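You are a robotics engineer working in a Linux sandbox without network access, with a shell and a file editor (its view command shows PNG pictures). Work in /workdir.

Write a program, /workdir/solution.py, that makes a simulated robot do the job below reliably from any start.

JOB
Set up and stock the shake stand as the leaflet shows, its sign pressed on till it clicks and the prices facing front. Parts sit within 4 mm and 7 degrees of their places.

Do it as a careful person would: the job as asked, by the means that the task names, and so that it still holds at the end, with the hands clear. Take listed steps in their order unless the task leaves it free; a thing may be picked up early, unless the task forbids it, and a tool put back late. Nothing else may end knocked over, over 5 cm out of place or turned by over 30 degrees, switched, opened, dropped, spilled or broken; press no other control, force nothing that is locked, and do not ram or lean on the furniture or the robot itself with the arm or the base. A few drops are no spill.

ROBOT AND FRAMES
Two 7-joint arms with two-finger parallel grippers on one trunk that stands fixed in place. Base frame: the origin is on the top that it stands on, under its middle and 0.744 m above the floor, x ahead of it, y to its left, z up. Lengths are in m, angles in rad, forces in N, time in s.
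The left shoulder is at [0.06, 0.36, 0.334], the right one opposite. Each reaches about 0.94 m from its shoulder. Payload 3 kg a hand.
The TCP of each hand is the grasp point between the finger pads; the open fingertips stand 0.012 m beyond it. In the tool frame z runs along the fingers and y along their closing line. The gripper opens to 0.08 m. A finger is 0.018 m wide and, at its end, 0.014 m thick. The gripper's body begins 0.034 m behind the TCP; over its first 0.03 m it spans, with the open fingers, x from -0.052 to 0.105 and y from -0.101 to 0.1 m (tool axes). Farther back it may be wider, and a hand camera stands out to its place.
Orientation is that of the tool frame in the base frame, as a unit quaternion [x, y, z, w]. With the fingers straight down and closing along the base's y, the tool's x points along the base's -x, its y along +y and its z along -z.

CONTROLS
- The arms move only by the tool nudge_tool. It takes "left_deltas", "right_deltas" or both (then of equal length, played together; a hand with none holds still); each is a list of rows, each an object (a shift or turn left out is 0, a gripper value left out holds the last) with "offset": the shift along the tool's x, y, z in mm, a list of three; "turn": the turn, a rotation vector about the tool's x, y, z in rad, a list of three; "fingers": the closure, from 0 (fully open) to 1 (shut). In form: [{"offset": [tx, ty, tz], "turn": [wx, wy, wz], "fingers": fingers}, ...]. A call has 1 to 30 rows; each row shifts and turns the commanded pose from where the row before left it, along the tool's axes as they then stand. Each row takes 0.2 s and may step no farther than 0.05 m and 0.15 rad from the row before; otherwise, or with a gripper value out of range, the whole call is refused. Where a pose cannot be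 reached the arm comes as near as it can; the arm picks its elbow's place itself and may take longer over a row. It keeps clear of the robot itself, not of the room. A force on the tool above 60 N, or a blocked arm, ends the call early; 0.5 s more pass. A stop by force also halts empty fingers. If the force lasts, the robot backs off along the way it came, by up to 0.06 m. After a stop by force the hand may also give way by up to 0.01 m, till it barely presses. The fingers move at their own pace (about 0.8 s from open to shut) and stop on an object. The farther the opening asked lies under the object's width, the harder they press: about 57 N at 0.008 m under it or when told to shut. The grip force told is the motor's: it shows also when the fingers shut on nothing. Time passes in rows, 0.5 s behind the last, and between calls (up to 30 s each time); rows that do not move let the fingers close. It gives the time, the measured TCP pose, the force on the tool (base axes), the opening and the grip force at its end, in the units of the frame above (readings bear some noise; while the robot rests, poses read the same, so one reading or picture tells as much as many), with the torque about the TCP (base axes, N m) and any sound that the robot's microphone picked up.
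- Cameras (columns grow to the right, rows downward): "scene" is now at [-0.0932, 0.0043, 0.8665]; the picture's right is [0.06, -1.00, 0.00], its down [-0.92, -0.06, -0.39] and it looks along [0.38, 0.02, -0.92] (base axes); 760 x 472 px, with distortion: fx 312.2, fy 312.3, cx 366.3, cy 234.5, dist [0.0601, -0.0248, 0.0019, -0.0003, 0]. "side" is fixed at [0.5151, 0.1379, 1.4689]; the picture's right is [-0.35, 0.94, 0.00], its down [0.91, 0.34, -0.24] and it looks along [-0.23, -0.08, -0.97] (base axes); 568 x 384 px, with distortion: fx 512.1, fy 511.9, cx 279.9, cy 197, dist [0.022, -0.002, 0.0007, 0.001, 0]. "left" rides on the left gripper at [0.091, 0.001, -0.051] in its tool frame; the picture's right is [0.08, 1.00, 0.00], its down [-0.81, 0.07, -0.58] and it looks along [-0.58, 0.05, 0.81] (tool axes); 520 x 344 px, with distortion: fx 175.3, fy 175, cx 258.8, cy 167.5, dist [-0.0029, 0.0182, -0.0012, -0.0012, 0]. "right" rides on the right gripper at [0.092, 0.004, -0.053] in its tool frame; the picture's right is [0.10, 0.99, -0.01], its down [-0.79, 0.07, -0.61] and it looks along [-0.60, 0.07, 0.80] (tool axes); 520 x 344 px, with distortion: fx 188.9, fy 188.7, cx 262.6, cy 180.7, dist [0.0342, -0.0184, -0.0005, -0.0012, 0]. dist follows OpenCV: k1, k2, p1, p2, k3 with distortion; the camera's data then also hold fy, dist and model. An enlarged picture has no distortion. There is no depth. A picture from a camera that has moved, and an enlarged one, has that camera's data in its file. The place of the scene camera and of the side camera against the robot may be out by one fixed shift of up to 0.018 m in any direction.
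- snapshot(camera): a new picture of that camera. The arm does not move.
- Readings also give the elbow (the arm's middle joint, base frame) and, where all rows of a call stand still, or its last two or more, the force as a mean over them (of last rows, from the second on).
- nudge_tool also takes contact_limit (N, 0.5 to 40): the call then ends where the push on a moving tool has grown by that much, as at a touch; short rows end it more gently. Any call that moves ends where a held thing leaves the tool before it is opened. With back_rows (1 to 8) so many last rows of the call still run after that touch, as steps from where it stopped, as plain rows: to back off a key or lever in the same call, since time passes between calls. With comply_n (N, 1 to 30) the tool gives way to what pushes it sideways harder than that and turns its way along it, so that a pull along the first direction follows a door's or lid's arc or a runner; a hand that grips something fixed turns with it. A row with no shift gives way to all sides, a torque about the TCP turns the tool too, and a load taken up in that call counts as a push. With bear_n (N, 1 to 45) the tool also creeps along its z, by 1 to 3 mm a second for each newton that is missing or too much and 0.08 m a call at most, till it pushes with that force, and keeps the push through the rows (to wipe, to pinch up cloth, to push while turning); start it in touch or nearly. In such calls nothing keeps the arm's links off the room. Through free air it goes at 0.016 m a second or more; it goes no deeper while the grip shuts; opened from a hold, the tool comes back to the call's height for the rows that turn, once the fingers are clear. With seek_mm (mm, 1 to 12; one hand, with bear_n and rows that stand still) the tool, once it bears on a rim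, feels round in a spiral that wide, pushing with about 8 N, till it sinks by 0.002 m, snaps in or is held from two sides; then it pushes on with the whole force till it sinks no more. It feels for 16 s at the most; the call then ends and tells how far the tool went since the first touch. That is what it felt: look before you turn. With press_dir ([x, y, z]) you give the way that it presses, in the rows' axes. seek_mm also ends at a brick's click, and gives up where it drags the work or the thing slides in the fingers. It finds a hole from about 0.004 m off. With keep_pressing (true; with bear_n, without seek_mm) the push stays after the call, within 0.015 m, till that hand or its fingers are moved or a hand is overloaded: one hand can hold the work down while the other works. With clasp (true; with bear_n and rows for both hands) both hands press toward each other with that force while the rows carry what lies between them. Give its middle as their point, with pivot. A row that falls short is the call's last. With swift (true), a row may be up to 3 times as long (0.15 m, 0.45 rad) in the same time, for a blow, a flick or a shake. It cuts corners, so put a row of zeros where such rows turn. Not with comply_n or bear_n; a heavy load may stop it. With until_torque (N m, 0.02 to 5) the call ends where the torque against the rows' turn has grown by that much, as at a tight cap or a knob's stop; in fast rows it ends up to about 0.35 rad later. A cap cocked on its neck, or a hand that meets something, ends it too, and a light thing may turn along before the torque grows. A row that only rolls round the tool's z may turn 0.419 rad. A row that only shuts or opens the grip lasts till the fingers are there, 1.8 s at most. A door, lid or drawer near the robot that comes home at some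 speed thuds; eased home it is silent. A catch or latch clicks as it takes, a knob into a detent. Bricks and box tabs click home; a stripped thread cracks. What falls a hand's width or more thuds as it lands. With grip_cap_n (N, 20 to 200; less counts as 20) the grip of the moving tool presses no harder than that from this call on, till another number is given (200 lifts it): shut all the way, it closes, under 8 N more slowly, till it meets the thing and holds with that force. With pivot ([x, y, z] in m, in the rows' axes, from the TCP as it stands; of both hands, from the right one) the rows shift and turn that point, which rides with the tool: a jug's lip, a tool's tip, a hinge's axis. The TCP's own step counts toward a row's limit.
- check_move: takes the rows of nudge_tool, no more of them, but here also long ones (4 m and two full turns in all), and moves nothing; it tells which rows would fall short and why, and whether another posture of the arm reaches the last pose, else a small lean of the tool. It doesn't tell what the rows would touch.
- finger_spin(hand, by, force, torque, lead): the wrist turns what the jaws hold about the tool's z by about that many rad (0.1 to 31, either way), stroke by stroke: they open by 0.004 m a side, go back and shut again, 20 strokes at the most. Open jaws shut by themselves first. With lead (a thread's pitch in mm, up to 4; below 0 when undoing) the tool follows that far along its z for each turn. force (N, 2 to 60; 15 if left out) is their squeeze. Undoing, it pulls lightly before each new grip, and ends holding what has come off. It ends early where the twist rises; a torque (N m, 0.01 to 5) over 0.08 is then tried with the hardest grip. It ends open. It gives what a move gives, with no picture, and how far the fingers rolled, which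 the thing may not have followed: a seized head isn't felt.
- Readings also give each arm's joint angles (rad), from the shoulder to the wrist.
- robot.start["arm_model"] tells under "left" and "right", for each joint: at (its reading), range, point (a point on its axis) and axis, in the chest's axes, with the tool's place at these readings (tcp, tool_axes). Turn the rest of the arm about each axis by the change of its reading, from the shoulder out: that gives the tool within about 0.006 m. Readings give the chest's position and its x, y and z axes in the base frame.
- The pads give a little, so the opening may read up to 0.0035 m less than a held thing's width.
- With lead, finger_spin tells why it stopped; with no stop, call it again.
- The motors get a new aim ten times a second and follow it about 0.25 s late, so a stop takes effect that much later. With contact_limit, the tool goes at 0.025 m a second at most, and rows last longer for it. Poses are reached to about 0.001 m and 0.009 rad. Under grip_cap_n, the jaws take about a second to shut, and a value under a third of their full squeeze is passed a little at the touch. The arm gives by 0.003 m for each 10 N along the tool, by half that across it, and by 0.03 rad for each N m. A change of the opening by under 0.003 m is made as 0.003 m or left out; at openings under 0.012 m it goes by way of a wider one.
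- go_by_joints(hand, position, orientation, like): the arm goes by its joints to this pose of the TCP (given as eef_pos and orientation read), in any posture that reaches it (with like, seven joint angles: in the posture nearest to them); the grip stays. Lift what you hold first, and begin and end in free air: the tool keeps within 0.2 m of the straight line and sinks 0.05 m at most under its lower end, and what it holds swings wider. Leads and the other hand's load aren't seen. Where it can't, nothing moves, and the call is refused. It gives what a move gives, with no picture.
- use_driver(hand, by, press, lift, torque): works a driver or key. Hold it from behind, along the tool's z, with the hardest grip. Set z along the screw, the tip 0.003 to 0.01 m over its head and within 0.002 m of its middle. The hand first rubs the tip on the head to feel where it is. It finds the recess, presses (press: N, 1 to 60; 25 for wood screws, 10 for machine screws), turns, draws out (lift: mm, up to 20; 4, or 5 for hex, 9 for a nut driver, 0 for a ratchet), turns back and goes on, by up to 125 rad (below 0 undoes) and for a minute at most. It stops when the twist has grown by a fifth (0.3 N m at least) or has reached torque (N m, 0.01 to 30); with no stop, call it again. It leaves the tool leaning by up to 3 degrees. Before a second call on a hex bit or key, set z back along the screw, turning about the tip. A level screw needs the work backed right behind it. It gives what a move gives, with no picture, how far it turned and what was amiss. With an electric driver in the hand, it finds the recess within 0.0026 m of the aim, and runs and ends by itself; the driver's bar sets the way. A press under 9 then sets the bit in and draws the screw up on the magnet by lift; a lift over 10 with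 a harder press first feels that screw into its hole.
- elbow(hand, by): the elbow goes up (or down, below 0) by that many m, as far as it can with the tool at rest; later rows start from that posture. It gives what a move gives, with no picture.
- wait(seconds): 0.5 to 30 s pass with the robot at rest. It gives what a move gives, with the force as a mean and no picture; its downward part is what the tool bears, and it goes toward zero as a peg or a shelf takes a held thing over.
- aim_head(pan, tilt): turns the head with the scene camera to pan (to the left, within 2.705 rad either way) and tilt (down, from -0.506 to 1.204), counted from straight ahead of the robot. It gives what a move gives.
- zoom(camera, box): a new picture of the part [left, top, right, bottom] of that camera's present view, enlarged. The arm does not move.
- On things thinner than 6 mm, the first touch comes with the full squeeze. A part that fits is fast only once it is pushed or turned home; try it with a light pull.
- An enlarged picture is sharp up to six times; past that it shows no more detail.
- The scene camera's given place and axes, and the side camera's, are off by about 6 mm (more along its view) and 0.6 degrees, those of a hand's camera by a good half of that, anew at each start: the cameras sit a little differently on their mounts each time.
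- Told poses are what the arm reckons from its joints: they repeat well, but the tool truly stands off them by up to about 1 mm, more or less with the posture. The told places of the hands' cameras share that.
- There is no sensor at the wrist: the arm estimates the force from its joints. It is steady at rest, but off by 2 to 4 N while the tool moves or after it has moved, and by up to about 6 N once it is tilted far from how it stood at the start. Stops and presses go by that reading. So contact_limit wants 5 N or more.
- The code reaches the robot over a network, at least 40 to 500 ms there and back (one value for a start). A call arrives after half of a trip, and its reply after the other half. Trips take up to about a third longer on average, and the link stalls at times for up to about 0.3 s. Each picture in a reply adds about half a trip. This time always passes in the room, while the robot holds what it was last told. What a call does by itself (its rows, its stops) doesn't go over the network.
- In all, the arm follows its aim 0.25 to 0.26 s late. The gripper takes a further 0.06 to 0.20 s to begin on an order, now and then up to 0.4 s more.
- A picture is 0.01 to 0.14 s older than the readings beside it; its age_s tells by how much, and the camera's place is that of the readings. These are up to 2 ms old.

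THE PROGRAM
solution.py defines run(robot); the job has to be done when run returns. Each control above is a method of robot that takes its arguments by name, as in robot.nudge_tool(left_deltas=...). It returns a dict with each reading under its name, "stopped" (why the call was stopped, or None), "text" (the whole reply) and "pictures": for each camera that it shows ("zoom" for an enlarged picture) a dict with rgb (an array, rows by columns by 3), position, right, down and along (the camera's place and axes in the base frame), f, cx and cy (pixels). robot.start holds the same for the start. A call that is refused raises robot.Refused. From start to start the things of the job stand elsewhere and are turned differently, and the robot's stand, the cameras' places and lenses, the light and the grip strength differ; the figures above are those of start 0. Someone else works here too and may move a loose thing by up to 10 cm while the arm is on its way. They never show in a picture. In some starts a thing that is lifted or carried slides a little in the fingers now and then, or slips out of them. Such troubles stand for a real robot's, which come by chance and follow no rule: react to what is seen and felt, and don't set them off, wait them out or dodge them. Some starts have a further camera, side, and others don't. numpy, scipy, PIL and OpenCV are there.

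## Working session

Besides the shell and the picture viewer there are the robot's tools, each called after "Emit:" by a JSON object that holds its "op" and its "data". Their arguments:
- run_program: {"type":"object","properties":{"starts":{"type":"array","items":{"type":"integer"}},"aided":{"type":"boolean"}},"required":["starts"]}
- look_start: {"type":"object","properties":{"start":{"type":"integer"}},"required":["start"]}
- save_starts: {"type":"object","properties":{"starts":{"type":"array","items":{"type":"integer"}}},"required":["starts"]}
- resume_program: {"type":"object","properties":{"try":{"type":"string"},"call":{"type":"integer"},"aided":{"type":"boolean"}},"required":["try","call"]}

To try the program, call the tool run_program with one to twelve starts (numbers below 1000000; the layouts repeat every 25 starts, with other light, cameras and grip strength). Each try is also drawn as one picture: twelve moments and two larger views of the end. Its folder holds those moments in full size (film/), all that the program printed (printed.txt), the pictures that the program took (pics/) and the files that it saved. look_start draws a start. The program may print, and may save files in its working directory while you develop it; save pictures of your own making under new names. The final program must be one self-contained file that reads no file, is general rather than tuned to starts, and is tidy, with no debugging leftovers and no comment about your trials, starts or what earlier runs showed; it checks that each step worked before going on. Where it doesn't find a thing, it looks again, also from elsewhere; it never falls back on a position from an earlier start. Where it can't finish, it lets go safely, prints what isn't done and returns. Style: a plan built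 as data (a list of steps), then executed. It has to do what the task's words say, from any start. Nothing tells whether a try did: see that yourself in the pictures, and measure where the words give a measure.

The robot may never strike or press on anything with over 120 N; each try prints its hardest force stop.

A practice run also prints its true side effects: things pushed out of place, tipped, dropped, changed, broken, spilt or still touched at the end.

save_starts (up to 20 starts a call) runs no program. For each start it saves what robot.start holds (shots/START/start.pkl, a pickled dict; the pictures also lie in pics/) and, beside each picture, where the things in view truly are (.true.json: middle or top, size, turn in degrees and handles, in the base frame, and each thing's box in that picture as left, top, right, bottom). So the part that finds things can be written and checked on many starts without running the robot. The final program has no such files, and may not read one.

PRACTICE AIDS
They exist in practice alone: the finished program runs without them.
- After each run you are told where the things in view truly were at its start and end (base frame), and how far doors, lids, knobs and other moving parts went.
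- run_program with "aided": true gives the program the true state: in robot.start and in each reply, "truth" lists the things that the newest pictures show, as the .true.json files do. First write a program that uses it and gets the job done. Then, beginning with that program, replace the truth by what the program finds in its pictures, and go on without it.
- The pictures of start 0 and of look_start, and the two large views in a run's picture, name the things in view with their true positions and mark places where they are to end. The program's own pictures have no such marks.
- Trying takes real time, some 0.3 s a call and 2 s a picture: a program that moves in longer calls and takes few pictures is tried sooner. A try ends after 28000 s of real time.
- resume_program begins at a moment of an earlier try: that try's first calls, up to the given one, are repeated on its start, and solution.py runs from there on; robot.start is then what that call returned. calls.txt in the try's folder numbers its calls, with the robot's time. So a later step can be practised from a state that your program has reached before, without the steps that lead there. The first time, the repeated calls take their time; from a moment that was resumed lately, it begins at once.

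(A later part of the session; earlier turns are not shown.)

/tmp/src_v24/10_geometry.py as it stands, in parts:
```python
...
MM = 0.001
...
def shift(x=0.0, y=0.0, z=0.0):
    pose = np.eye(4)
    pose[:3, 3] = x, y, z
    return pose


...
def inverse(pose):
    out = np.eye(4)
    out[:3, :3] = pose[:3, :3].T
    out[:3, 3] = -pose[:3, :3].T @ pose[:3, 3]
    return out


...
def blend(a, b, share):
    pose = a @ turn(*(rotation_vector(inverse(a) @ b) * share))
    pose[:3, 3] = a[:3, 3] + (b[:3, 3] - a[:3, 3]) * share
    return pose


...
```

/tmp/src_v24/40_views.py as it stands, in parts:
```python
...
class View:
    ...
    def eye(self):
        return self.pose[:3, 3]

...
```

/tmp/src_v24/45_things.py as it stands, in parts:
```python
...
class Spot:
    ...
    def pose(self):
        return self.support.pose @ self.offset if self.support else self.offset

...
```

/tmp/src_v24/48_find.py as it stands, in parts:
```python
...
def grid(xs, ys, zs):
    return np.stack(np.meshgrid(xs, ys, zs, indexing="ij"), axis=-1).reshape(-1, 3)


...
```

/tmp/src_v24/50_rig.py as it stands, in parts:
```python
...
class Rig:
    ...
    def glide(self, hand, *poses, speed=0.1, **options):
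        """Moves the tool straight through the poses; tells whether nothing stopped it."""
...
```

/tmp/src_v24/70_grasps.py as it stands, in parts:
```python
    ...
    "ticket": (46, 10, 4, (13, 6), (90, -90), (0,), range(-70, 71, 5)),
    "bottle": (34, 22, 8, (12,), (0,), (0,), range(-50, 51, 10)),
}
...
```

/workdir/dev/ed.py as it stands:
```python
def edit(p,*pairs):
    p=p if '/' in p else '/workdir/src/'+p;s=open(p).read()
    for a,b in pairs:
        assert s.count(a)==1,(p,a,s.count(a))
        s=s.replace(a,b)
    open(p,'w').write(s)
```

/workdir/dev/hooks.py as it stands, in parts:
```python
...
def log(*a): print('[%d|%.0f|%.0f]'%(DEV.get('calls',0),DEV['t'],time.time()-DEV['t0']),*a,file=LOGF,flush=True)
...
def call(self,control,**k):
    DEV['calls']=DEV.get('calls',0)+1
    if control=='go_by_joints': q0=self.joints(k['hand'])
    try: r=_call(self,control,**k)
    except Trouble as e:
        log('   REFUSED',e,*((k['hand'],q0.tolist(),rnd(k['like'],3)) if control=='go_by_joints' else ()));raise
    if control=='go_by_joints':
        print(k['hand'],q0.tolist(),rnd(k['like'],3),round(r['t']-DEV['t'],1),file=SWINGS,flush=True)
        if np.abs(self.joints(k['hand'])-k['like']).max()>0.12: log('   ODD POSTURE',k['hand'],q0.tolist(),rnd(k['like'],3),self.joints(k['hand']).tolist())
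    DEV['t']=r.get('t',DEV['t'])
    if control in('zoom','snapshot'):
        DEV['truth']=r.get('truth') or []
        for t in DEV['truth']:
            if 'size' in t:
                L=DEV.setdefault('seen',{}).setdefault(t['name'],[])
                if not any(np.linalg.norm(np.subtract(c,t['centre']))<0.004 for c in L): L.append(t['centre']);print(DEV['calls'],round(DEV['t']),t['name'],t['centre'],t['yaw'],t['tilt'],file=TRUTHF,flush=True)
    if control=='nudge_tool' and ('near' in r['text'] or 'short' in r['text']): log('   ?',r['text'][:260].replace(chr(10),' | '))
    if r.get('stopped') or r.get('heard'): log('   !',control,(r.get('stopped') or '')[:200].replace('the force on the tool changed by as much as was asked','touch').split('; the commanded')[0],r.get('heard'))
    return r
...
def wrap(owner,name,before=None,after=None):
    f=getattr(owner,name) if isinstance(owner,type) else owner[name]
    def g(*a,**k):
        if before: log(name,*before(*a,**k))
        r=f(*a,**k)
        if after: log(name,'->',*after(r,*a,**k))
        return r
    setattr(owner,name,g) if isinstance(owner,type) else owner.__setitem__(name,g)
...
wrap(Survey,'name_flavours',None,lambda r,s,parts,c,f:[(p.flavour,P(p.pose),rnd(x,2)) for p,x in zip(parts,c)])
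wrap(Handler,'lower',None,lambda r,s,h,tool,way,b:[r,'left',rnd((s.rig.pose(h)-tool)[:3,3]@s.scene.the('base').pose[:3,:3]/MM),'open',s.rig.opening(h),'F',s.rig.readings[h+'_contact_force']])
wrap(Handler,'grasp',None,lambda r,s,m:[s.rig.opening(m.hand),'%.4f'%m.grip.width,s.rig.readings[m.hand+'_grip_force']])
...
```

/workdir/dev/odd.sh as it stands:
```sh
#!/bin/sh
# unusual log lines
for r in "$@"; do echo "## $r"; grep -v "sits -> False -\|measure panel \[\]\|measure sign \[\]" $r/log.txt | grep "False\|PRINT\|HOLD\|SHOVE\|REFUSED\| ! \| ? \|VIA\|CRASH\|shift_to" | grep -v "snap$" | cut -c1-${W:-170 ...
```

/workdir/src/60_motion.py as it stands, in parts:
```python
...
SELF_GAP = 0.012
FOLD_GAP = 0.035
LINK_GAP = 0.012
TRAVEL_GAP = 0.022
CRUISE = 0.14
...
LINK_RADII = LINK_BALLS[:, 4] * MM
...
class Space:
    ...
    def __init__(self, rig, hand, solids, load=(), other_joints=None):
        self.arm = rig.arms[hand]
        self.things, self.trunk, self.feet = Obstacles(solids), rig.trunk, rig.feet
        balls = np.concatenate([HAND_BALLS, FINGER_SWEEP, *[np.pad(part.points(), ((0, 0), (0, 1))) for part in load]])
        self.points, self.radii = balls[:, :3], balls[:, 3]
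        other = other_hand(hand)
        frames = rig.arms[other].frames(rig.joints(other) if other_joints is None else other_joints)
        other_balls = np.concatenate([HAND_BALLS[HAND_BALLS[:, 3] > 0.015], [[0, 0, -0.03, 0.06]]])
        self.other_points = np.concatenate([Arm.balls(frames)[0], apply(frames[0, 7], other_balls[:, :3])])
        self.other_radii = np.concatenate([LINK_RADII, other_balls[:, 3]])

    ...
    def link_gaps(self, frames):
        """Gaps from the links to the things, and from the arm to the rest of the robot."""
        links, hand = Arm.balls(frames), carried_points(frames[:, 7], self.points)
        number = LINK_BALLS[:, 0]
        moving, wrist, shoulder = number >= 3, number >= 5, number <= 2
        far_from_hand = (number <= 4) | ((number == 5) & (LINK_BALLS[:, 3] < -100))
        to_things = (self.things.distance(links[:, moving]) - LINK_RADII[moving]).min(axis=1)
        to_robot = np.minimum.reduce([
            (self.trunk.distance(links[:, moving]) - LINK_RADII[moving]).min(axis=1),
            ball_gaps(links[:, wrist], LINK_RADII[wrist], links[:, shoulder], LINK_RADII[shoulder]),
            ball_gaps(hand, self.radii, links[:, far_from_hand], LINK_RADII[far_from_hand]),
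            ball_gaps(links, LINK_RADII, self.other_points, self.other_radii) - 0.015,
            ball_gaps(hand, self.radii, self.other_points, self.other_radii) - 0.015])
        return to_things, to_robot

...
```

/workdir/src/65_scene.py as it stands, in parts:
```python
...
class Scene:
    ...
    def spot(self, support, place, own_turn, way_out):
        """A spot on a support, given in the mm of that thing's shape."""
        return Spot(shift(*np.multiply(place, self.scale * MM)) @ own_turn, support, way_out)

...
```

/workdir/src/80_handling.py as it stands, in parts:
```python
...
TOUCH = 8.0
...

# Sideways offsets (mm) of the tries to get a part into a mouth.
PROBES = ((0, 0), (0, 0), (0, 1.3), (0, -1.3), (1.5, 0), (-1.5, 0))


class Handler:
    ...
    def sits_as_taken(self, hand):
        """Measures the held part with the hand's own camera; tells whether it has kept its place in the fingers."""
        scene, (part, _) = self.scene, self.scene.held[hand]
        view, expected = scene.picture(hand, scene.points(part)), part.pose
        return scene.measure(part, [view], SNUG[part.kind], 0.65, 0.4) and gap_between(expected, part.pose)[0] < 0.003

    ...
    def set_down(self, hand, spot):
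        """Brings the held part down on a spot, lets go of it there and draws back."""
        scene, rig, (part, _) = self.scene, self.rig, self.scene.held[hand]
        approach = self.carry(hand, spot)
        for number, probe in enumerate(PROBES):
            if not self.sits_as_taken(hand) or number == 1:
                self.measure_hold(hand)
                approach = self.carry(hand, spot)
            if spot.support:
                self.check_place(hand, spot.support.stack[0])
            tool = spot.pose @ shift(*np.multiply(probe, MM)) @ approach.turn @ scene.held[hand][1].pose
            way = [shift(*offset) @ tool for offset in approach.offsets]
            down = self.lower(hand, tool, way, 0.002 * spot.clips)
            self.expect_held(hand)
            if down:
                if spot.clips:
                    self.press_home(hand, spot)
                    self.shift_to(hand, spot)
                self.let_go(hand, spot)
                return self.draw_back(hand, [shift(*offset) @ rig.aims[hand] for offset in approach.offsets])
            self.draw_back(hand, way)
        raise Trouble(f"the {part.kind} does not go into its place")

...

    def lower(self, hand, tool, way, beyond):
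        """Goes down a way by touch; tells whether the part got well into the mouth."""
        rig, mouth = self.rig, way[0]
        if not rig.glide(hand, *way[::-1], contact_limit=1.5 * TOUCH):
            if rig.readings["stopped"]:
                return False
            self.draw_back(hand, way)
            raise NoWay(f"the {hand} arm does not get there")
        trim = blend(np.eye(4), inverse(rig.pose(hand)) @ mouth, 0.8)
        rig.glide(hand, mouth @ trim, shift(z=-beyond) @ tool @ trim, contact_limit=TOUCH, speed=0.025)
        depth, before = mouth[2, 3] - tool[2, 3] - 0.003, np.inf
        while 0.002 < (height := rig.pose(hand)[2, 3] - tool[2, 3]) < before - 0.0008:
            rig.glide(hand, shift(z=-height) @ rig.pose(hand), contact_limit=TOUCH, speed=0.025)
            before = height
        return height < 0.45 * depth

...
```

View /workdir/v/a.png

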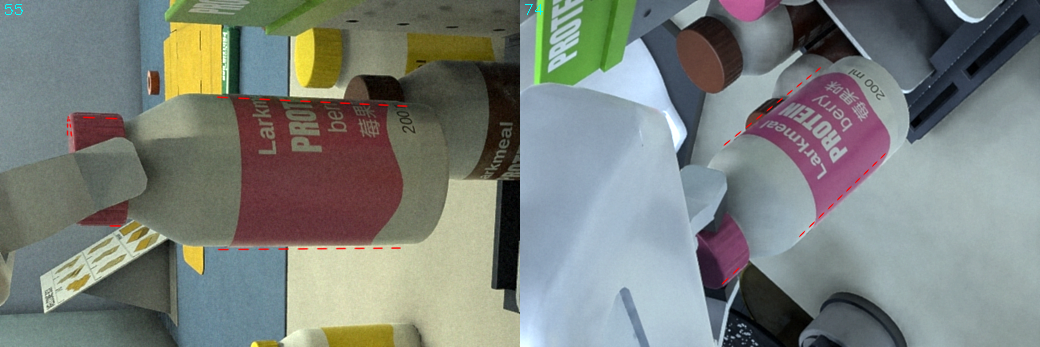

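```bash
cd /workdir && cat > /tmp/p.py <<'E'
exec(open('dev/ed.py').read())
edit('src/70_grasps.py',('(34, 22, 8, (12,)','(34, 22, 8, (7,)'))
edit('src/60_motion.py',
('''LINK_GAP = 0.012
''','''ARM_GAP = 0.045
LINK_GAP = 0.012
'''),
("np.concatenate([LINK_RADII, other_balls[:, 3]])","np.concatenate([LINK_RADII, other_balls[:, 3]]) + ARM_GAP - SELF_GAP"),
("self.other_radii) - 0.015,","self.other_radii),"),
("self.other_radii) - 0.015]","self.other_radii)]"))
edit('src/80_handling.py',
('''# Sideways offsets (mm) of the tries to get a part into a mouth.
PROBES = ((0, 0), (0, 0), (0, 1.3), (0, -1.3), (1.5, 0), (-1.5, 0))
''','''# Sideways offsets of the tries to feel a part into a mouth.
PROBES = sorted(1.3 * MM * grid([0, 1, -1], [0, 1, -1], [0]), key=np.linalg.norm)
'''),
('''        for number, probe in enumerate(PROBES):
            if not self.sits_as_taken(hand) or number == 1:
''','''        for failures in range(3):
            if not self.sits_as_taken(hand) or failures:
'''),
("spot.pose @ shift(*np.multiply(probe, MM)) @ approach.turn","spot.pose @ approach.turn"),
("self.lower(hand, tool, way, 0.002 * spot.clips)","self.lower(hand, spot, tool, way)"),
('''    def lower(self, hand, tool, way, beyond):
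        """Goes down a way by touch; tells whether the part got well into the mouth."""
        rig, mouth = self.rig, way[0]
''','''    def lower(self, hand, spot, tool, way):
        """Goes down a way and feels for the spot's mouth; tells whether the part got in."""
        rig = self.rig
'''),
('''        trim = blend(np.eye(4), inverse(rig.pose(hand)) @ mouth, 0.8)
        rig.glide(hand, mouth @ trim, shift(z=-beyond) @ tool @ trim, contact_limit=TOUCH, speed=0.025)
''','''        trim = blend(np.eye(4), inverse(rig.pose(hand)) @ way[0], 0.8)
        for probe in PROBES:
            aside = shift(*spot.pose[:3, :3] @ probe)
            if self.sink(hand, aside @ way[0] @ trim, aside @ tool @ trim, 0.002 * spot.clips):
                return True
            rig.glide(hand, aside @ way[0] @ trim, speed=0.04)
        return False

    def sink(self, hand, mouth, tool, beyond):
        """Goes down from a mouth by touch; tells whether the part got well into it."""
        rig = self.rig
        rig.glide(hand, mouth, shift(z=-beyond) @ tool, contact_limit=TOUCH, speed=0.025)
'''))
edit('dev/hooks.py',("wrap(Handler,'lower',None,lambda r,s,h,tool,way,b:","wrap(Handler,'sink',None,lambda r,s,h,mouth,tool,b:"),
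("log('   ?',r['text'][:260].replace(chr(10),' | '))","log('   ?',[l[:200] for l in r['text'].split(chr(10)) if 'short' in l or 'near' in l])"))
E
python /tmp/p.py; ./mk; grep -B3 -A3 "left the tool" runs/028_start127/log.txt | cut -c1-200; grep -n "divider" runs/028_start127/truth.txt; grep -h -A3 -B1 "left the tool\|thud" runs/0[01]*_start{2,27}/log.txt | cut -c1-170 | head -40
```

```text
[166|331|514]   measure rack [43] True 0.88/0.88 moved [-0.0, -1.1, 0.0] [0.0, 0.0, 0.1] TRUE [-0.0, 1.1, 0.1] yaw -0.2 tilt 0
[167|331|515]   measure divider [44] True 0.98/0.96 moved [-0.2, 0.3, -0.1] [0.0, 0.0, -0.1] TRUE [0.4, -0.3, 0.4] yaw -0.1 tilt 0
[170|338|520] grasp -> 0.0031 0.0030 54.4
[172|341|524]    ! nudge_tool stopped in row 4 (left hand): the held thing left the tool None
[172|341|524] PRINT put in the right divider: the divider slipped out of the fingers
[189|370|544] hunt -> base [('0.69', 372.0, 149.0), ('0.57', 373.0, 171.0)]
[192|375|550] fit_support -> 49 0.86 ([374.0, 145.0, -10.0], -8) 0.995
3:1 0 lane divider [0.346, 0.558, 0.025] 125.0 0
4:1 0 lane divider [0.502, 0.338, 0.025] 125.0 0
23:154 305 lane divider [0.341, 0.125, 0.125] 172.0 0
24:160 317 lane divider [0.345, 0.153, 0.033] 171.0 0
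25:210 417 lane divider [0.4, 0.114, 0.126] -8.0 0
26:217 430 lane divider [0.404, 0.144, 0.033] -8.0 0
[123|226|220]    shut open 0.0031 grip 44.8 F [-0.1, -1.4, -0.6] M [0.29, -0.13, 0.13]
[125|229|225]    ! nudge_tool stopped in row 4 (left hand): the held thing left the tool; the commanded pose is now the measured one None
[130|237|230]    carried open 0.0 grip 35.0 F [-1.3, -1.4, -1.0] M [0.16, -0.17, -0.06]
[131|237|231]   in hand TRUE [17.4, 58.7, -69.8] yaw 0.4 tilt 0
[131|237|231] EVENT lost
--
[195|363|351]    ODD POSTURE left [0.815, 0.08, 0.323, 2.442, 0.201, 0.707, 0.993] [0.535, -0.193, 0.043, 2.5, -0.19, 0.917, -1.018] [0.801, 0.073, 0.316, 2.435, 0.19, 0.
[195|364|351]    ! go_by_joints stopped (left hand): the held thing left the tool; the commanded pose is now the measured one None
[195|364|351] Traceback (most recent call last):
  File "solution.py", line 1249, in run
    try: run2(robot)
--
    raise Trouble(f"the {hand} arm was stopped: {reply['stopped']}")
<run_path>.Trouble: the left arm was stopped: stopped (left hand): the held thing left the tool; the commanded pose is now the measured one

--
[114|198|192]     at [-0.0, 0.0, 70.0] 0.0329 TRUE [0.7, -0.5, -0.9] yaw -0.2 tilt 0
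[115|199|193]    ! nudge_tool stopped in row 4 (left hand): the held thing left the tool; the commanded pose is now the measured one thud
[115|199|193]     at [-1.0, -0.0, 114.0] 0.0 TRUE [1.6, -0.4, -113.8] yaw -0.1 tilt 0
[118|202|196] EVENT drop bottle 9 TRUE [2.1, -0.7, 0.3] yaw 0.0 tilt 0
[121|206|199] bottle before TRUE [0.0, 0.0, 0.3] yaw 0.0 tilt 0
```

Emit:
{"op": "run_program", "data": {"starts": [12,13,14,15,16,17]}}

```text
start 12: the program ran to its end; ended at 459 s after 208 calls; force stops 0; side effects: none; picture: runs/030_start12/film.png
truly, at the start (base frame, m): stand base middle [0.161, 0.12, 0.022], turned -95.0 degrees; punched back panel middle [0.446, 0.28, 0.083], turned -93.0 degrees; lane divider middle [0.4, 0.426, 0.034], turned 87.0 degrees; lane divider middle [0.385, 0.14, 0.034], turned 87.0 degrees; price ticket middle [0.334, 0.286, 0.025], turned 87.0 degrees; shake bottle middle [0.304, -0.222, 0.063], turned -122.0 degrees; shake bottle middle [0.198, -0.186, 0.063], turned -119.0 degrees; price ticket middle [0.33, 0.206, 0.025], turned 87.0 degrees; shake bottle middle [0.479, -0.208, 0.063], turned 56.0 degrees; shake bottle middle [0.445, -0.018, 0.063], turned -24.0 degrees; price ticket middle [0.338, 0.365, 0.025], turned 87.0 degrees; shake bottle middle [0.246, -0.317, 0.063], turned -35.0 degrees; shake bottle middle [0.352, 0.032, 0.063], turned 138.0 degrees; header sign middle [0.398, 0.283, 0.034], turned 87.0 degrees; slotted block middle [0.392, 0.283, 0.006], turned -93.0 degrees; stand leaflet middle [0.63, -0.257, 0.123], turned -89.0 degrees
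truly, at the end (base frame, m): stand base middle [0.161, 0.12, 0.022], turned -95.0 degrees; punched back panel middle [0.236, 0.113, 0.091], turned -95.0 degrees; lane divider middle [0.161, 0.088, 0.042], turned -95.0 degrees; lane divider middle [0.167, 0.151, 0.042], turned -95.0 degrees; price ticket middle [0.334, 0.286, 0.025], turned 87.0 degrees; shake bottle middle [0.304, -0.222, 0.063], turned -122.0 degrees; shake bottle middle [0.198, -0.186, 0.063], turned -119.0 degrees; price ticket middle [0.33, 0.206, 0.025], turned 87.0 degrees; shake bottle middle [0.479, -0.208, 0.063], turned 56.0 degrees; shake bottle middle [0.445, -0.018, 0.063], turned -24.0 degrees; price ticket middle [0.338, 0.365, 0.025], turned 87.0 degrees; shake bottle middle [0.246, -0.317, 0.063], turned -35.0 degrees; shake bottle middle [0.352, 0.032, 0.063], turned 138.0 degrees; header sign middle [0.236, 0.113, 0.191], turned 85.0 degrees; slotted block middle [0.392, 0.283, 0.006], turned -93.0 degrees; protein bar middle [0.256, -0.763, 0.005], turned -4.0 degrees
put in the back left bottle: no hand can take the bottle to its place
put in the back left bottle: no hand can take the bottle to its place
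put in the back left bottle: no hand can take the bottle to its place
Stopped, because no hand can take the bottle to its place. Not done: put in the back left bottle; put in the back middle bottle; put in the back right bottle; put in the front left bottle; put in the front middle bottle; put in the front right bottle; put in the middle ticket; put in the left ticket; put in the right ticket; check the stand; take the hands clear.

start 13: the program ran to its end; ended at 981 s after 483 calls; force stops 0; side effects: none; picture: runs/030_start13/film.png
truly, at the start (base frame, m): stand base middle [0.246, 0.145, 0.026], turned -61.0 degrees; punched back panel middle [0.377, 0.474, 0.087], turned -94.0 degrees; lane divider middle [0.334, 0.622, 0.037], turned 86.0 degrees; lane divider middle [0.311, 0.334, 0.037], turned 86.0 degrees; price ticket middle [0.264, 0.482, 0.029], turned 86.0 degrees; shake bottle middle [0.429, 0.087, 0.066], turned -167.0 degrees; shake bottle middle [0.234, -0.239, 0.066], turned -63.0 degrees; price ticket middle [0.258, 0.403, 0.029], turned 86.0 degrees; shake bottle middle [0.542, 0.14, 0.066], turned -40.0 degrees; shake bottle middle [0.462, 0.001, 0.066], turned 18.0 degrees; price ticket middle [0.27, 0.562, 0.029], turned 86.0 degrees; shake bottle middle [0.232, -0.065, 0.066], turned -96.0 degrees; shake bottle middle [0.459, -0.183, 0.066], turned 59.0 degrees; header sign middle [0.328, 0.478, 0.037], turned 86.0 degrees; stand leaflet middle [0.632, -0.147, 0.133], turned -87.0 degrees; slotted block middle [0.323, 0.478, 0.01], turned -94.0 degrees
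truly, at the end (base frame, m): stand base middle [0.252, 0.151, 0.026], turned -53.0 degrees; punched back panel middle [0.313, 0.196, 0.095], turned 127.0 degrees; lane divider middle [0.273, 0.127, 0.046], turned 127.0 degrees; lane divider middle [0.235, 0.179, 0.046], turned -53.0 degrees; price ticket middle [0.151, 0.156, 0.037], turned -53.0 degrees; shake bottle middle [0.194, 0.185, 0.081], turned -130.0 degrees; shake bottle middle [0.239, 0.221, 0.081], turned 154.0 degrees; price ticket middle [0.19, 0.105, 0.037], turned -53.0 degrees; shake bottle middle [0.232, 0.136, 0.081], turned -34.0 degrees; shake bottle middle [0.277, 0.169, 0.081], turned 25.0 degrees; price ticket middle [0.229, 0.052, 0.037], turned -53.0 degrees; shake bottle middle [0.317, 0.119, 0.081], turned 0.0 degrees; shake bottle middle [0.27, 0.083, 0.081], turned 65.0 degrees; header sign middle [0.313, 0.196, 0.196], turned 127.0 degrees; yellow mailer left inner wall middle [0.245, -0.789, 0.002], turned to 0.0 degrees (shut 90.0, open 0.0); yellow mailer left wall top middle [0.247, -0.828, 0.002], turned to 0.0 degrees (shut 90.0, open 0.0)
truly, parts that move: yellow mailer left inner wall turns from 90 (shut) to 0 (open) degrees: 0 at the start, 0 to 0 on the way, 0 at the end; yellow mailer left wall top turns from 90 (shut) to 0 (open) degrees: 0 at the start, 0 to 0 on the way, 0 at the end; stapler arm turns from 0 (shut) to 9 (open) degrees: -0 at the start, -0 to -0 on the way, -0 at the end
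The stand is set up and stocked.

start 14: the program ran to its end; ended at 1227 s after 620 calls; force stops 0; side effects: none; picture: runs/030_start14/film.png
truly, at the start (base frame, m): stand base middle [0.221, -0.001, 0.019], turned 34.0 degrees; punched back panel middle [0.275, 0.335, 0.077], turned -89.0 degrees; lane divider middle [0.221, 0.472, 0.03], turned 91.0 degrees; lane divider middle [0.225, 0.196, 0.03], turned 91.0 degrees; price ticket middle [0.167, 0.333, 0.022], turned 91.0 degrees; shake bottle middle [0.406, -0.154, 0.058], turned 99.0 degrees; shake bottle middle [0.171, -0.167, 0.058], turned -62.0 degrees; price ticket middle [0.168, 0.256, 0.022], turned 91.0 degrees; shake bottle middle [0.394, -0.368, 0.058], turned 104.0 degrees; shake bottle middle [0.451, -0.262, 0.058], turned -177.0 degrees; price ticket middle [0.166, 0.41, 0.022], turned 91.0 degrees; shake bottle middle [0.331, -0.302, 0.058], turned -57.0 degrees; shake bottle middle [0.448, 0.102, 0.058], turned -108.0 degrees; header sign middle [0.228, 0.334, 0.03], turned 91.0 degrees; stand leaflet middle [0.619, -0.329, 0.132], turned -87.0 degrees; stapler arm middle [0.666, -0.691, 0.034], turned to -0.0 degrees (shut 0.0, open 9.0)
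truly, at the end (base frame, m): stand base middle [0.221, -0.001, 0.019], turned 34.0 degrees; punched back panel middle [0.18, 0.06, 0.086], turned 34.0 degrees; lane divider middle [0.194, -0.016, 0.038], turned 34.0 degrees; lane divider middle [0.245, 0.018, 0.038], turned 34.0 degrees; price ticket middle [0.211, -0.096, 0.03], turned 34.0 degrees; shake bottle middle [0.185, -0.057, 0.072], turned 103.0 degrees; shake bottle middle [0.154, -0.012, 0.072], turned -149.0 degrees; price ticket middle [0.263, -0.061, 0.03], turned 34.0 degrees; shake bottle middle [0.204, 0.023, 0.072], turned 134.0 degrees; shake bottle middle [0.234, -0.02, 0.072], turned -172.0 degrees; price ticket middle [0.167, 0.412, 0.022], turned 91.0 degrees; shake bottle middle [0.255, 0.059, 0.072], turned -114.0 degrees; shake bottle middle [0.286, 0.012, 0.072], turned -163.0 degrees; header sign middle [0.18, 0.06, 0.182], turned -146.0 degrees; slotted block middle [0.224, 0.336, 0.004], turned -89.0 degrees; yellow-collared spray head middle [0.245, 0.727, 0.093], turned -87.0 degrees
truly, parts that move: stapler arm turns from 0 (shut) to 9 (open) degrees: -0 at the start, -0 to -0 on the way, -0 at the end; yellow trigger turns from 0 (shut) to 20 (open) degrees: -0 at the start, -0 to -0 on the way, -0 at the end
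put in the left divider: the fingers did not get the divider
put in the left divider: the fingers did not get the divider
put in the left ticket: the fingers did not get the ticket
put in the right ticket: the fingers did not get the ticket
put in the right ticket: the left arm has no free way
put in the right ticket: the left arm has no free way
Stopped, because the left arm has no free way. Not done: put in the right ticket; check the stand; take the hands clear.

start 15: the program ran to its end; ended at 785 s after 410 calls; force stops 0; side effects: none; picture: runs/030_start15/film.png
truly, at the start (base frame, m): stand base middle [0.298, 0.063, 0.017], turned 121.0 degrees; punched back panel middle [0.473, 0.408, 0.071], turned -91.0 degrees; lane divider middle [0.427, 0.537, 0.027], turned 89.0 degrees; lane divider middle [0.422, 0.28, 0.027], turned 89.0 degrees; price ticket middle [0.372, 0.41, 0.02], turned 89.0 degrees; shake bottle middle [0.108, 0.01, 0.053], turned 10.0 degrees; shake bottle middle [0.387, -0.322, 0.053], turned 107.0 degrees; price ticket middle [0.371, 0.338, 0.02], turned 89.0 degrees; shake bottle middle [0.278, -0.294, 0.053], turned -29.0 degrees; shake bottle middle [0.338, -0.19, 0.053], turned 25.0 degrees; price ticket middle [0.373, 0.481, 0.02], turned 89.0 degrees; shake bottle middle [0.265, -0.103, 0.053], turned -130.0 degrees; shake bottle middle [0.433, -0.204, 0.053], turned 157.0 degrees; header sign middle [0.429, 0.409, 0.027], turned 89.0 degrees; stand leaflet middle [0.591, -0.279, 0.13], turned -93.0 degrees; stapler arm middle [0.588, -0.655, 0.038], turned to -0.0 degrees (shut 0.0, open 9.0)
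truly, at the end (base frame, m): stand base middle [0.299, 0.063, 0.017], turned 121.0 degrees; punched back panel middle [0.24, 0.028, 0.079], turned 122.0 degrees; lane divider middle [0.282, 0.086, 0.035], turned -58.0 degrees; lane divider middle [0.311, 0.037, 0.035], turned 122.0 degrees; price ticket middle [0.387, 0.049, 0.027], turned 121.0 degrees; shake bottle middle [0.303, -0.002, 0.066], turned -138.0 degrees; shake bottle middle [0.347, 0.027, 0.066], turned 169.0 degrees; price ticket middle [0.357, 0.098, 0.027], turned 121.0 degrees; shake bottle middle [0.318, 0.077, 0.066], turned -21.0 degrees; shake bottle middle [0.273, 0.048, 0.066], turned 24.0 degrees; price ticket middle [0.327, 0.148, 0.027], turned 121.0 degrees; shake bottle middle [0.288, 0.123, 0.066], turned -99.0 degrees; shake bottle middle [0.244, 0.096, 0.066], turned -171.0 degrees; header sign middle [0.24, 0.028, 0.169], turned -58.0 degrees; purple-collared spray head middle [0.401, 0.798, 0.093], turned -93.0 degrees; purple trigger middle [0.402, 0.826, 0.14], turned to -0.0 degrees (shut 0.0, open 20.0)
truly, parts that move: stapler arm turns from 0 (shut) to 9 (open) degrees: -0 at the start, -0 to -0 on the way, -0 at the end; purple trigger turns from 0 (shut) to 20 (open) degrees: -0 at the start, -0 to -0 on the way, -0 at the end
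The stand is set up and stocked.

start 16: the program ran to its end; ended at 953 s after 448 calls; force stops 0; side effects: none; picture: runs/030_start16/film.png
truly, at the start (base frame, m): stand base middle [0.214, 0.109, 0.018], turned -127.0 degrees; punched back panel middle [0.433, 0.439, 0.076], turned -81.0 degrees; lane divider middle [0.36, 0.567, 0.029], turned 99.0 degrees; lane divider middle [0.403, 0.295, 0.029], turned 99.0 degrees; price ticket middle [0.326, 0.422, 0.021], turned 99.0 degrees; shake bottle middle [0.515, 0.071, 0.056], turned -89.0 degrees; shake bottle middle [0.437, 0.04, 0.056], turned 157.0 degrees; price ticket middle [0.338, 0.347, 0.021], turned 99.0 degrees; shake bottle middle [0.349, -0.155, 0.056], turned -162.0 degrees; shake bottle middle [0.36, -0.285, 0.056], turned 10.0 degrees; price ticket middle [0.314, 0.498, 0.021], turned 99.0 degrees; shake bottle middle [0.413, -0.168, 0.056], turned 105.0 degrees; shake bottle middle [0.284, -0.093, 0.056], turned -139.0 degrees; header sign middle [0.386, 0.432, 0.029], turned 99.0 degrees; stand leaflet middle [0.575, -0.257, 0.126], turned -91.0 degrees; slotted block middle [0.381, 0.431, 0.002], turned -81.0 degrees
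truly, at the end (base frame, m): stand base middle [0.236, 0.084, 0.018], turned -124.0 degrees; punched back panel middle [0.443, 0.442, 0.075], turned -81.0 degrees; lane divider middle [0.359, 0.567, 0.029], turned 99.0 degrees; lane divider middle [0.403, 0.295, 0.029], turned 99.0 degrees; price ticket middle [0.326, 0.422, 0.021], turned 99.0 degrees; shake bottle middle [0.515, 0.071, 0.056], turned -89.0 degrees; shake bottle middle [0.437, 0.04, 0.056], turned 157.0 degrees; price ticket middle [0.338, 0.347, 0.021], turned 99.0 degrees; shake bottle middle [0.349, -0.155, 0.056], turned -162.0 degrees; shake bottle middle [0.36, -0.285, 0.056], turned 10.0 degrees; price ticket middle [0.314, 0.498, 0.021], turned 99.0 degrees; shake bottle middle [0.413, -0.168, 0.056], turned 105.0 degrees; shake bottle middle [0.284, -0.093, 0.056], turned -139.0 degrees; header sign middle [0.386, 0.432, 0.029], turned 99.0 degrees; slotted block middle [0.381, 0.431, 0.002], turned -81.0 degrees
truly, parts that move: stapler arm turns from 0 (shut) to 9 (open) degrees: -0 at the start, -0 to -0 on the way, -0 at the end
stand the back panel in the base: the panel does not go into its place
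stand the back panel in the base: the panel does not go into its place
stand the back panel in the base: the fingers did not get the panel
Stopped, because the fingers did not get the panel. Not done: stand the back panel in the base; press the sign on till it clicks; put in the left divider; put in the right divider; put in the back left bottle; put in the back middle bottle; put in the back right bottle; put in the front left bottle; put in the front middle bottle; put in the front right bottle; put in the middle ticket; put in the left ticket; put in the right ticket; check the stand; take the hands clear.

start 17: the program ran to its end; ended at 1102 s after 500 calls; force stops 0; side effects: none; picture: runs/030_start17/film.png
truly, at the start (base frame, m): stand base middle [0.423, 0.079, 0.016], turned 88.0 degrees; punched back panel middle [0.398, 0.379, 0.077], turned -119.0 degrees; lane divider middle [0.421, 0.531, 0.028], turned 61.0 degrees; lane divider middle [0.281, 0.279, 0.028], turned 61.0 degrees; price ticket middle [0.3, 0.434, 0.019], turned 61.0 degrees; shake bottle middle [0.345, -0.24, 0.057], turned 9.0 degrees; shake bottle middle [0.103, 0.127, 0.057], turned 26.0 degrees; price ticket middle [0.261, 0.364, 0.019], turned 61.0 degrees; shake bottle middle [0.28, -0.09, 0.057], turned -156.0 degrees; shake bottle middle [0.231, -0.249, 0.057], turned -133.0 degrees; price ticket middle [0.339, 0.504, 0.019], turned 61.0 degrees; shake bottle middle [0.383, -0.092, 0.057], turned 154.0 degrees; shake bottle middle [0.183, -0.03, 0.057], turned -105.0 degrees; header sign middle [0.356, 0.403, 0.028], turned 61.0 degrees; stand leaflet middle [0.619, -0.192, 0.122], turned -93.0 degrees; slotted block middle [0.351, 0.405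, 0.0], turned -119.0 degrees
truly, at the end (base frame, m): stand base middle [0.392, 0.09, 0.016], turned 99.0 degrees; punched back panel middle [0.318, 0.079, 0.086], turned 99.0 degrees; lane divider middle [0.395, 0.058, 0.037], turned -81.0 degrees; lane divider middle [0.383, 0.121, 0.037], turned -81.0 degrees; price ticket middle [0.479, 0.038, 0.028], turned 99.0 degrees; shake bottle middle [0.369, 0.021, 0.072], turned -36.0 degrees; shake bottle middle [0.429, 0.03, 0.072], turned -24.0 degrees; price ticket middle [0.469, 0.101, 0.028], turned 99.0 degrees; shake bottle middle [0.361, 0.084, 0.072], turned -87.0 degrees; shake bottle middle [0.418, 0.094, 0.072], turned 170.0 degrees; price ticket middle [0.459, 0.166, 0.028], turned 99.0 degrees; shake bottle middle [0.407, 0.158, 0.072], turned -167.0 degrees; shake bottle middle [0.352, 0.148, 0.072], turned -66.0 degrees; header sign middle [0.318, 0.079, 0.186], turned -81.0 degrees; jerky box middle [0.322, -0.693, 0.032], turned -8.0 degrees
truly, parts that move: stapler arm turns from 0 (shut) to 9 (open) degrees: -0 at the start, -0 to -0 on the way, -0 at the end
put in the left ticket: the ticket slipped out of the fingers
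The stand is set up and stocked.
```

```bash
cd /workdir && grep -h "better_place" runs/030_*/log.txt; grep -A48 "===== see that" runs/030_start16/log.txt | cut -c1-140 | grep -v "touch None"
```

```text
[86|174|498] better_place -> ([160.0, 120.0, -3.0], -95) stay
[74|146|401] better_place -> ([246.0, 145.0, -1.0], -61) ('left', ([246.0, 145.0, -1.0], -49))
[92|206|545] better_place -> ([251.0, 151.0, -1.0], -53) stay
[76|153|469] better_place -> ([222.0, -1.0, -6.0], 34) stay
[79|161|277] better_place -> ([298.0, 63.0, -6.0], 121) stay
[77|175|862] better_place -> ([213.0, 109.0, -7.0], -127) ('right', ([273.0, 69.0, -7.0], -102))
[102|264|1122] better_place -> ([231.0, 89.0, -7.0], -127) ('right', ([271.0, 69.0, -7.0], -102))
[123|336|1224] better_place -> ([242.0, 78.0, -7.0], 56) stay
[81|173|409] better_place -> ([424.0, 79.0, -10.0], 88) ('left', ([384.0, 99.0, -10.0], 113))
[100|244|579] better_place -> ([422.0, 104.0, -10.0], 91) ('left', ([382.0, 104.0, -10.0], 103))
[117|304|718] better_place -> ([412.0, 106.0, -10.0], 87) ('left', ([392.0, 86.0, -10.0], 99))
[77|175|187] carry_out ===== see that the hands can get at the base
[77|175|803] next_move -> left panel None cost 0.50 grip 0.00 direct
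[77|175|803] next_move -> left sign None cost 0.88 grip 0.00 direct
[77|175|806] next_move -> right divider None cost 0.66 grip 0.05 direct
[77|175|806] next_move -> left divider None cost 0.79 grip 0.05 direct
[77|175|813] next_move -> right bottle 0 cost 0.88 grip 0.05 direct
[77|175|827] next_move -> right bottle 1 cost 0.96 grip 0.05 direct
[77|175|835] next_move -> right bottle 2 cost 0.95 grip 0.05 direct
[77|175|837] next_move -> right bottle 0 cost 0.28 grip 0.00 direct
[77|175|838] next_move -> left bottle 1 cost 0.84 grip 0.00 direct
[77|175|839] next_move -> left bottle 2 cost 0.36 grip 0.00 direct
[77|175|840] next_move -> left ticket 1 cost 2.30 grip 0.44 direct
[77|175|861] next_move -> left ticket 0 cost 1.21 grip 0.31 ('VIA', ([260.0, -320.0, -7.0], 90))
[77|175|862] next_move -> left ticket 2 cost 3.47 grip 1.30 direct
[77|175|862] better_place -> ([213.0, 109.0, -7.0], -127) ('right', ([273.0, 69.0, -7.0], -102))
[77|175|862] shove SHOVE base
[83|222|888]   measure base [22] True 0.95/0.92 moved [-0.2, 0.1, 0.0] [0.0, 0.0, 0.0] 
[87|232|894] grasp -> 0.0055 0.0053 66.4
[90|236|901] shift_to -> [-10.0, 3.9, 2.1] [0.46, 0.47, -1.16] [-6.8, 2.5, -0.5]
[91|239|904]    ? ["right hand out of reach, approached as far as the arm can: row 1 (row 1: the arm can't take that pose from this posture;
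[92|241|906] hunt -> base [('0.73', 216.0, 105.0), ('0.46', 197.0, 84.0)]
[99|258|919] fit_support -> 23 0.24 ([239.0, 78.0, -7.0], -107) 1.017
[99|258|920] fit_support -> 23 0.65 ([238.0, 84.0, -7.0], 53) 1.020
[102|264|925] fit_support -> 24 0.69 ([237.0, 84.0, -7.0], 53) 1.020
[102|264|925] fit_support -> 24 0.94 ([231.0, 89.0, -7.0], -127) 1.018
[102|264|1070] next_move -> left panel None cost 0.48 grip 0.00 direct
[102|264|1071] next_move -> left sign None cost 0.89 grip 0.00 direct
[102|264|1073] next_move -> right divider None cost 0.67 grip 0.05 direct
[102|264|1074] next_move -> left divider None cost 0.80 grip 0.05 direct
[102|264|1079] next_move -> right bottle 0 cost 0.89 grip 0.05 direct
[102|264|1091] next_move -> right bottle 1 cost 0.95 grip 0.05 direct
[102|264|1102] next_move -> right bottle 2 cost 0.98 grip 0.05 direct
[102|264|1104] next_move -> right bottle 0 cost 0.28 grip 0.00 direct
[102|264|1105] next_move -> left bottle 1 cost 0.86 grip 0.00 direct
[102|264|1106] next_move -> left bottle 2 cost 0.37 grip 0.00 direct
[102|264|1107] next_move -> left ticket 1 cost 2.30 grip 0.44 direct
[102|264|1121] next_move -> left ticket 0 cost 1.02 grip 0.01 ('VIA', ([397.0, 366.0, -1.0], -81))
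[102|264|1122] next_move -> left ticket 2 cost 3.68 grip 1.30 direct
[102|264|1122] better_place -> ([231.0, 89.0, -7.0], -127) ('right', ([271.0, 69.0, -7.0], -102))
[102|264|1122] shove SHOVE base
[110|311|1150]   measure base [25] True 0.94/0.90 moved [-0.5, 0.8, 0.0] [0.0, 0.0, 0.1] 
[113|318|1155] grasp -> 0.0055 0.0053 65.5
[116|323|1161] shift_to -> [-10.5, 1.3, 4.0] [0.56, 0.42, -1.22] [-6.6, 2.3, -0.5]
[118|327|1165] hunt -> base [('0.73', 216.0, 105.0), ('0.52', 230.0, 120.0)]
[123|336|1173] fit_support -> 26 0.33 ([244.0, 81.0, -7.0], -115) 1.016
[123|336|1173] fit_support -> 26 0.70 ([242.0, 78.0, -7.0], 56) 1.005
[123|336|1185] next_move -> left panel None cost 2.13 grip 0.20 direct
[123|336|1186] next_move -> left sign None cost 1.68 grip 0.20 direct
[123|336|1188] next_move -> left divider None cost 0.73 grip 0.20 direct
```

```bash
cd /workdir && W=200 dev/odd.sh runs/030_start1{3,4,5,7} | grep -v "touch None\|shift_to\|REFUSED" | sed 's/out of reach, approached as far as the arm can: //'; grep "next_move" runs/030_start14/log.txt | tail -18 | cut -c1-100
```

```text
## runs/030_start13
[74|146|398] next_move -> left ticket 0 cost 1.49 grip 0.44 ('VIA', ([260.0, -320.0, -1.0], 90))
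[74|146|401] shove SHOVE base
[331|687|1082] sits -> False [3.6, 0.0]
[331|687|1083] shove SHOVE bottle
[482|980|1392] PRINT The stand is set up and stocked.
## runs/030_start14
[137|317|727] sits -> False [2.0, 0.2]
[137|317|727] shove SHOVE sign
[162|361|764] sits -> False [3.4, 0.1]
[162|361|765] shove SHOVE sign
[198|437|836] PRINT put in the left divider: the fingers did not get the divider
[231|505|906] PRINT put in the left divider: the fingers did not get the divider
[277|600|1019] measure_hold HOLD
[489|1033|1477]    ? ["left hand row 4 (row 4: the arm would meet the robot's body; short by 0.007 m and 0.0 rad)"]
[491|1036|1478] PRINT put in the left ticket: the fingers did not get the ticket
[535|1112|1533]    ? ["right hand row 2 (row 2: the arm would meet the robot's body; short by 0.005 m and 0.0 rad)"]
[543|1125|1547] sink -> False left [0.3, 0.4, 10.7] open 0.0459 F [-0.4, -0.8, 0.7]
[560|1157|1573]    ? ["left hand row 4 (row 4: the arm would meet the robot's body; short by 0.007 m and 0.0 rad)"]
[562|1160|1574] PRINT put in the right ticket: the fingers did not get the ticket
[594|1211|1613]    ? ["left hand row 2 (row 2: the arm would meet the robot's body; short by 0.003 m and 0.0 rad)"]
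[604|1216|1616] PRINT put in the right ticket: the left arm has no free way
[619|1226|1627] PRINT put in the right ticket: the left arm has no free way
[619|1226|1627] PRINT Stopped, because the left arm has no free way. Not done: put in the right ticket; check the stand; take the hands clear.
## runs/030_start15
[409|785|1000] PRINT The stand is set up and stocked.
## runs/030_start17
[81|173|409] shove SHOVE base
[100|244|579] shove SHOVE base
[117|304|718] shove SHOVE base
[323|752|1183]   measure bottle [68] False 0.48/0.42 moved [2.1, -0.2, 0.3] [0.1, 0.5, -0.0] 
[323|752|1183] measure_hold HOLD
[414|941|1364]    ! nudge_tool stopped in row 4 (left hand): the held thing left the tool None
[414|941|1364] PRINT put in the left ticket: the ticket slipped out of the fingers
[476|1066|1481] sink -> False left [0.0, 0.7, 10.3] open 0.049 F [-1.5, -1.7, -1.0]
[499|1101|1510] PRINT The stand is set up and stocked.
[76|153|519] next_move -> right panel None cost 2.86 grip 2.44 direct
[107|238|654] next_move -> right sign None cost 4.24 grip 2.70 direct
[186|405|814] next_move -> left divider None cost 2.24 grip 0.70 direct
[222|475|884] next_move -> left divider None cost 2.35 grip 0.70 direct
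[255|545|962] next_move -> left divider None cost 2.39 grip 0.70 direct
[293|635|1079] next_move -> right divider None cost 1.79 grip 0.94 direct
[317|688|1141] next_move -> left bottle 0 cost 0.59 grip 0.20 direct
[350|745|1207] next_move -> right bottle 1 cost 1.06 grip 0.20 direct
[372|800|1263] next_move -> right bottle 2 cost 0.80 grip 0.20 direct
[391|842|1302] next_move -> left bottle 0 cost 0.37 grip 0.00 direct
[414|887|1342] next_move -> left bottle 1 cost 0.51 grip 0.00 direct
[433|922|1377] next_move -> left bottle 2 cost 0.46 grip 0.00 direct
[453|957|1415] next_move -> right ticket 1 cost 2.50 grip 1.23 direct
[477|1009|1463] next_move -> left ticket 0 cost 5.57 grip 2.48 direct
[516|1075|1514] next_move -> right ticket 0 cost 6.88 grip 2.48 direct
[550|1135|1561] next_move -> left ticket 2 cost 4.53 grip 2.48 direct
[586|1199|1607] next_move -> left ticket 2 cost 5.45 grip 2.48 direct
[604|1216|1620] next_move -> left ticket 2 cost 6.94 grip 2.48 direct
```

```bash
cd /workdir && grep -A8 "===== put in the left divider" runs/030_start14/log.txt | cut -c1-150; grep -A12 "^\[255.*next_move" runs/030_start14/log.txt | cut -c1-150; echo;  grep -A14 "^\[137.*sits" runs/030_start14/log.txt | cut -c1-150; grep -B4 -A12 "left the tool" runs/030_start17/log.txt | grep -v hunt| cut -c1-130
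```

```text
[186|405|804] carry_out ===== put in the left divider
[186|405|804] sits -> False -
[186|405|814] next_move -> left divider None cost 2.24 grip 0.70 direct
[193|429|829]   measure rack [50] True 0.85/0.83 moved [1.0, 0.2, 0.0] [0.0, 0.0, -0.1] 
[194|429|830]   measure divider [51] True 1.00/1.00 moved [-0.1, 0.1, 0.0] [0.1, -0.0, 0.0] 
[196|434|833]    ! nudge_tool stopped in row 4 (left hand): touch None
[198|437|836] PRINT put in the left divider: the fingers did not get the divider
[216|465|859] hunt -> base [('0.74', 217.0, 7.0), ('0.42', 185.0, -10.0)]
[219|470|864] fit_support -> 56 0.83 ([222.0, -2.0, -6.0], 34) 1.022
[255|545|962] next_move -> left divider None cost 2.39 grip 0.70 direct
[262|572|978]   measure rack [66] True 0.94/0.90 moved [-0.8, -0.3, 0.0] [0.0, 0.0, -0.0] 
[263|572|979]   measure divider [67] True 0.98/0.84 moved [0.2, -0.1, -0.0] [0.1, -0.0, -0.0] 
[266|580|984] grasp -> 0.0032 0.0031 67.6
[273|592|1005]   measure divider [68] True 0.83/0.68 moved [2.6, -0.1, -0.5] [0.2, 0.0, -0.1] 
[274|592|1007]   measure base [69] True 0.87/0.85 moved [-0.2, 0.8, 0.0] [0.0, 0.0, -0.0] 
[275|597|1013]    ! nudge_tool stopped in row 7 (left hand): touch None
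[277|600|1019]   measure divider [70] True 0.86/0.89 moved [0.5, -0.1, -0.3] [0.1, -0.0, 0.1] 
[277|600|1019] measure_hold HOLD
[283|613|1039]   measure divider [72] True 0.93/0.81 moved [-4.6, 1.0, -9.0] [0.1, -1.6, 0.0] 
[283|613|1039]   measure divider [71, 72] True 0.94/0.82 moved [-0.1, -0.5, -0.2] [0.0, -0.0, 0.0] 
[288|624|1058]   measure base [73] True 0.88/0.88 moved [0.1, 0.1, 0.0] [0.0, 0.0, -0.0] 
[290|631|1068] sink -> True left [-0.5, -1.0, 0.5] open 0.0032 F [0.7, 1.6, 1.9]

[137|317|727] sits -> False [2.0, 0.2]
[137|317|727] shove SHOVE sign
[143|330|736]   measure base [38] True 0.79/0.71 moved [0.2, -0.5, 0.0] [0.0, 0.0, -0.0] 
[144|330|736]   measure sign [39] True 0.85/0.79 moved [-0.4, -0.6, 0.2] [-0.3, 0.0, -0.1] 
[147|339|742] grasp -> 0.004 0.0041 66.6
[148|341|744]    ! nudge_tool  snap
[151|344|748]    ! nudge_tool stopped in row 2 (left hand): touch None
[151|344|748] shift_to -> [1.5, -0.8, 1.6] [0.19, 0.24, 0.04] [-0.8, 0.5, -2.4]
[153|349|751]   measure sign [] False 0.00/0.00 moved [0.0, 0.0, 0.0] [0.0, 0.0, 0.0] 
[162|361|763]   measure base [41, 43] True 0.95/0.89 moved [-0.5, 0.4, 0.0] [0.0, 0.0, 0.0] 
[162|361|764]   measure panel [40, 42] True 0.96/0.92 moved [0.1, 0.0, 2.9] [-0.2, 0.0, -0.1] 
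[162|361|764]   measure sign [40, 42] True 0.96/0.89 moved [-0.2, 0.1, 0.5] [0.1, -0.0, -0.0] 
[162|361|764] sits -> False [3.4, 0.1]
[162|361|765] shove SHOVE sign
[168|376|774]   measure base [44] True 0.87/0.83 moved [0.0, -0.2, 0.0] [0.0, 0.0, 0.1] 
[402|916|1347] next_move -> left ticket 0 cost 2.05 grip 0.44 direct
[408|930|1355]   measure rack [86] True 0.77/0.75 moved [-0.2, -1.4, 0.0] [0.0, 0.0, 0.0] 
[409|930|1356]   measure ticket [87] True 0.93/0.88 moved [-0.2, 0.2, 0.1] [-0.0, 0.0, 0.1] 
[412|938|1360] grasp -> 0.049 0.0492 23.0
[414|941|1364]    ! nudge_tool stopped in row 4 (left hand): the held thing left the tool None
[414|941|1364] PRINT put in the left ticket: the ticket slipped out of the fingers
[435|980|1395] fit_support -> 92 0.86 ([393.0, 90.0, -10.0], 99) 1.068
[435|980|1395] fit_support -> 92 0.50 ([386.0, 89.0, -10.0], -80) 1.073
[435|980|1395]   measure panel [92] True 0.93/0.94 moved [-0.1, -0.4, -0.1] [0.0, 0.0, -0.0] 
[438|987|1402] fit_support -> 93 0.93 ([351.0, 405.0, -10.0], -119) 1.069
[438|987|1402] fit_support -> 93 0.82 ([351.0, 405.0, -10.0], 61) 1.069
[438|987|1404] sits -> False -
[438|987|1405] next_move -> left ticket 0 cost 2.81 grip 0.44 direct
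[442|1000|1413]   measure rack [94] True 0.74/0.76 moved [-0.6, -0.8, 0.0] [0.0, 0.0, 0.2] 
```

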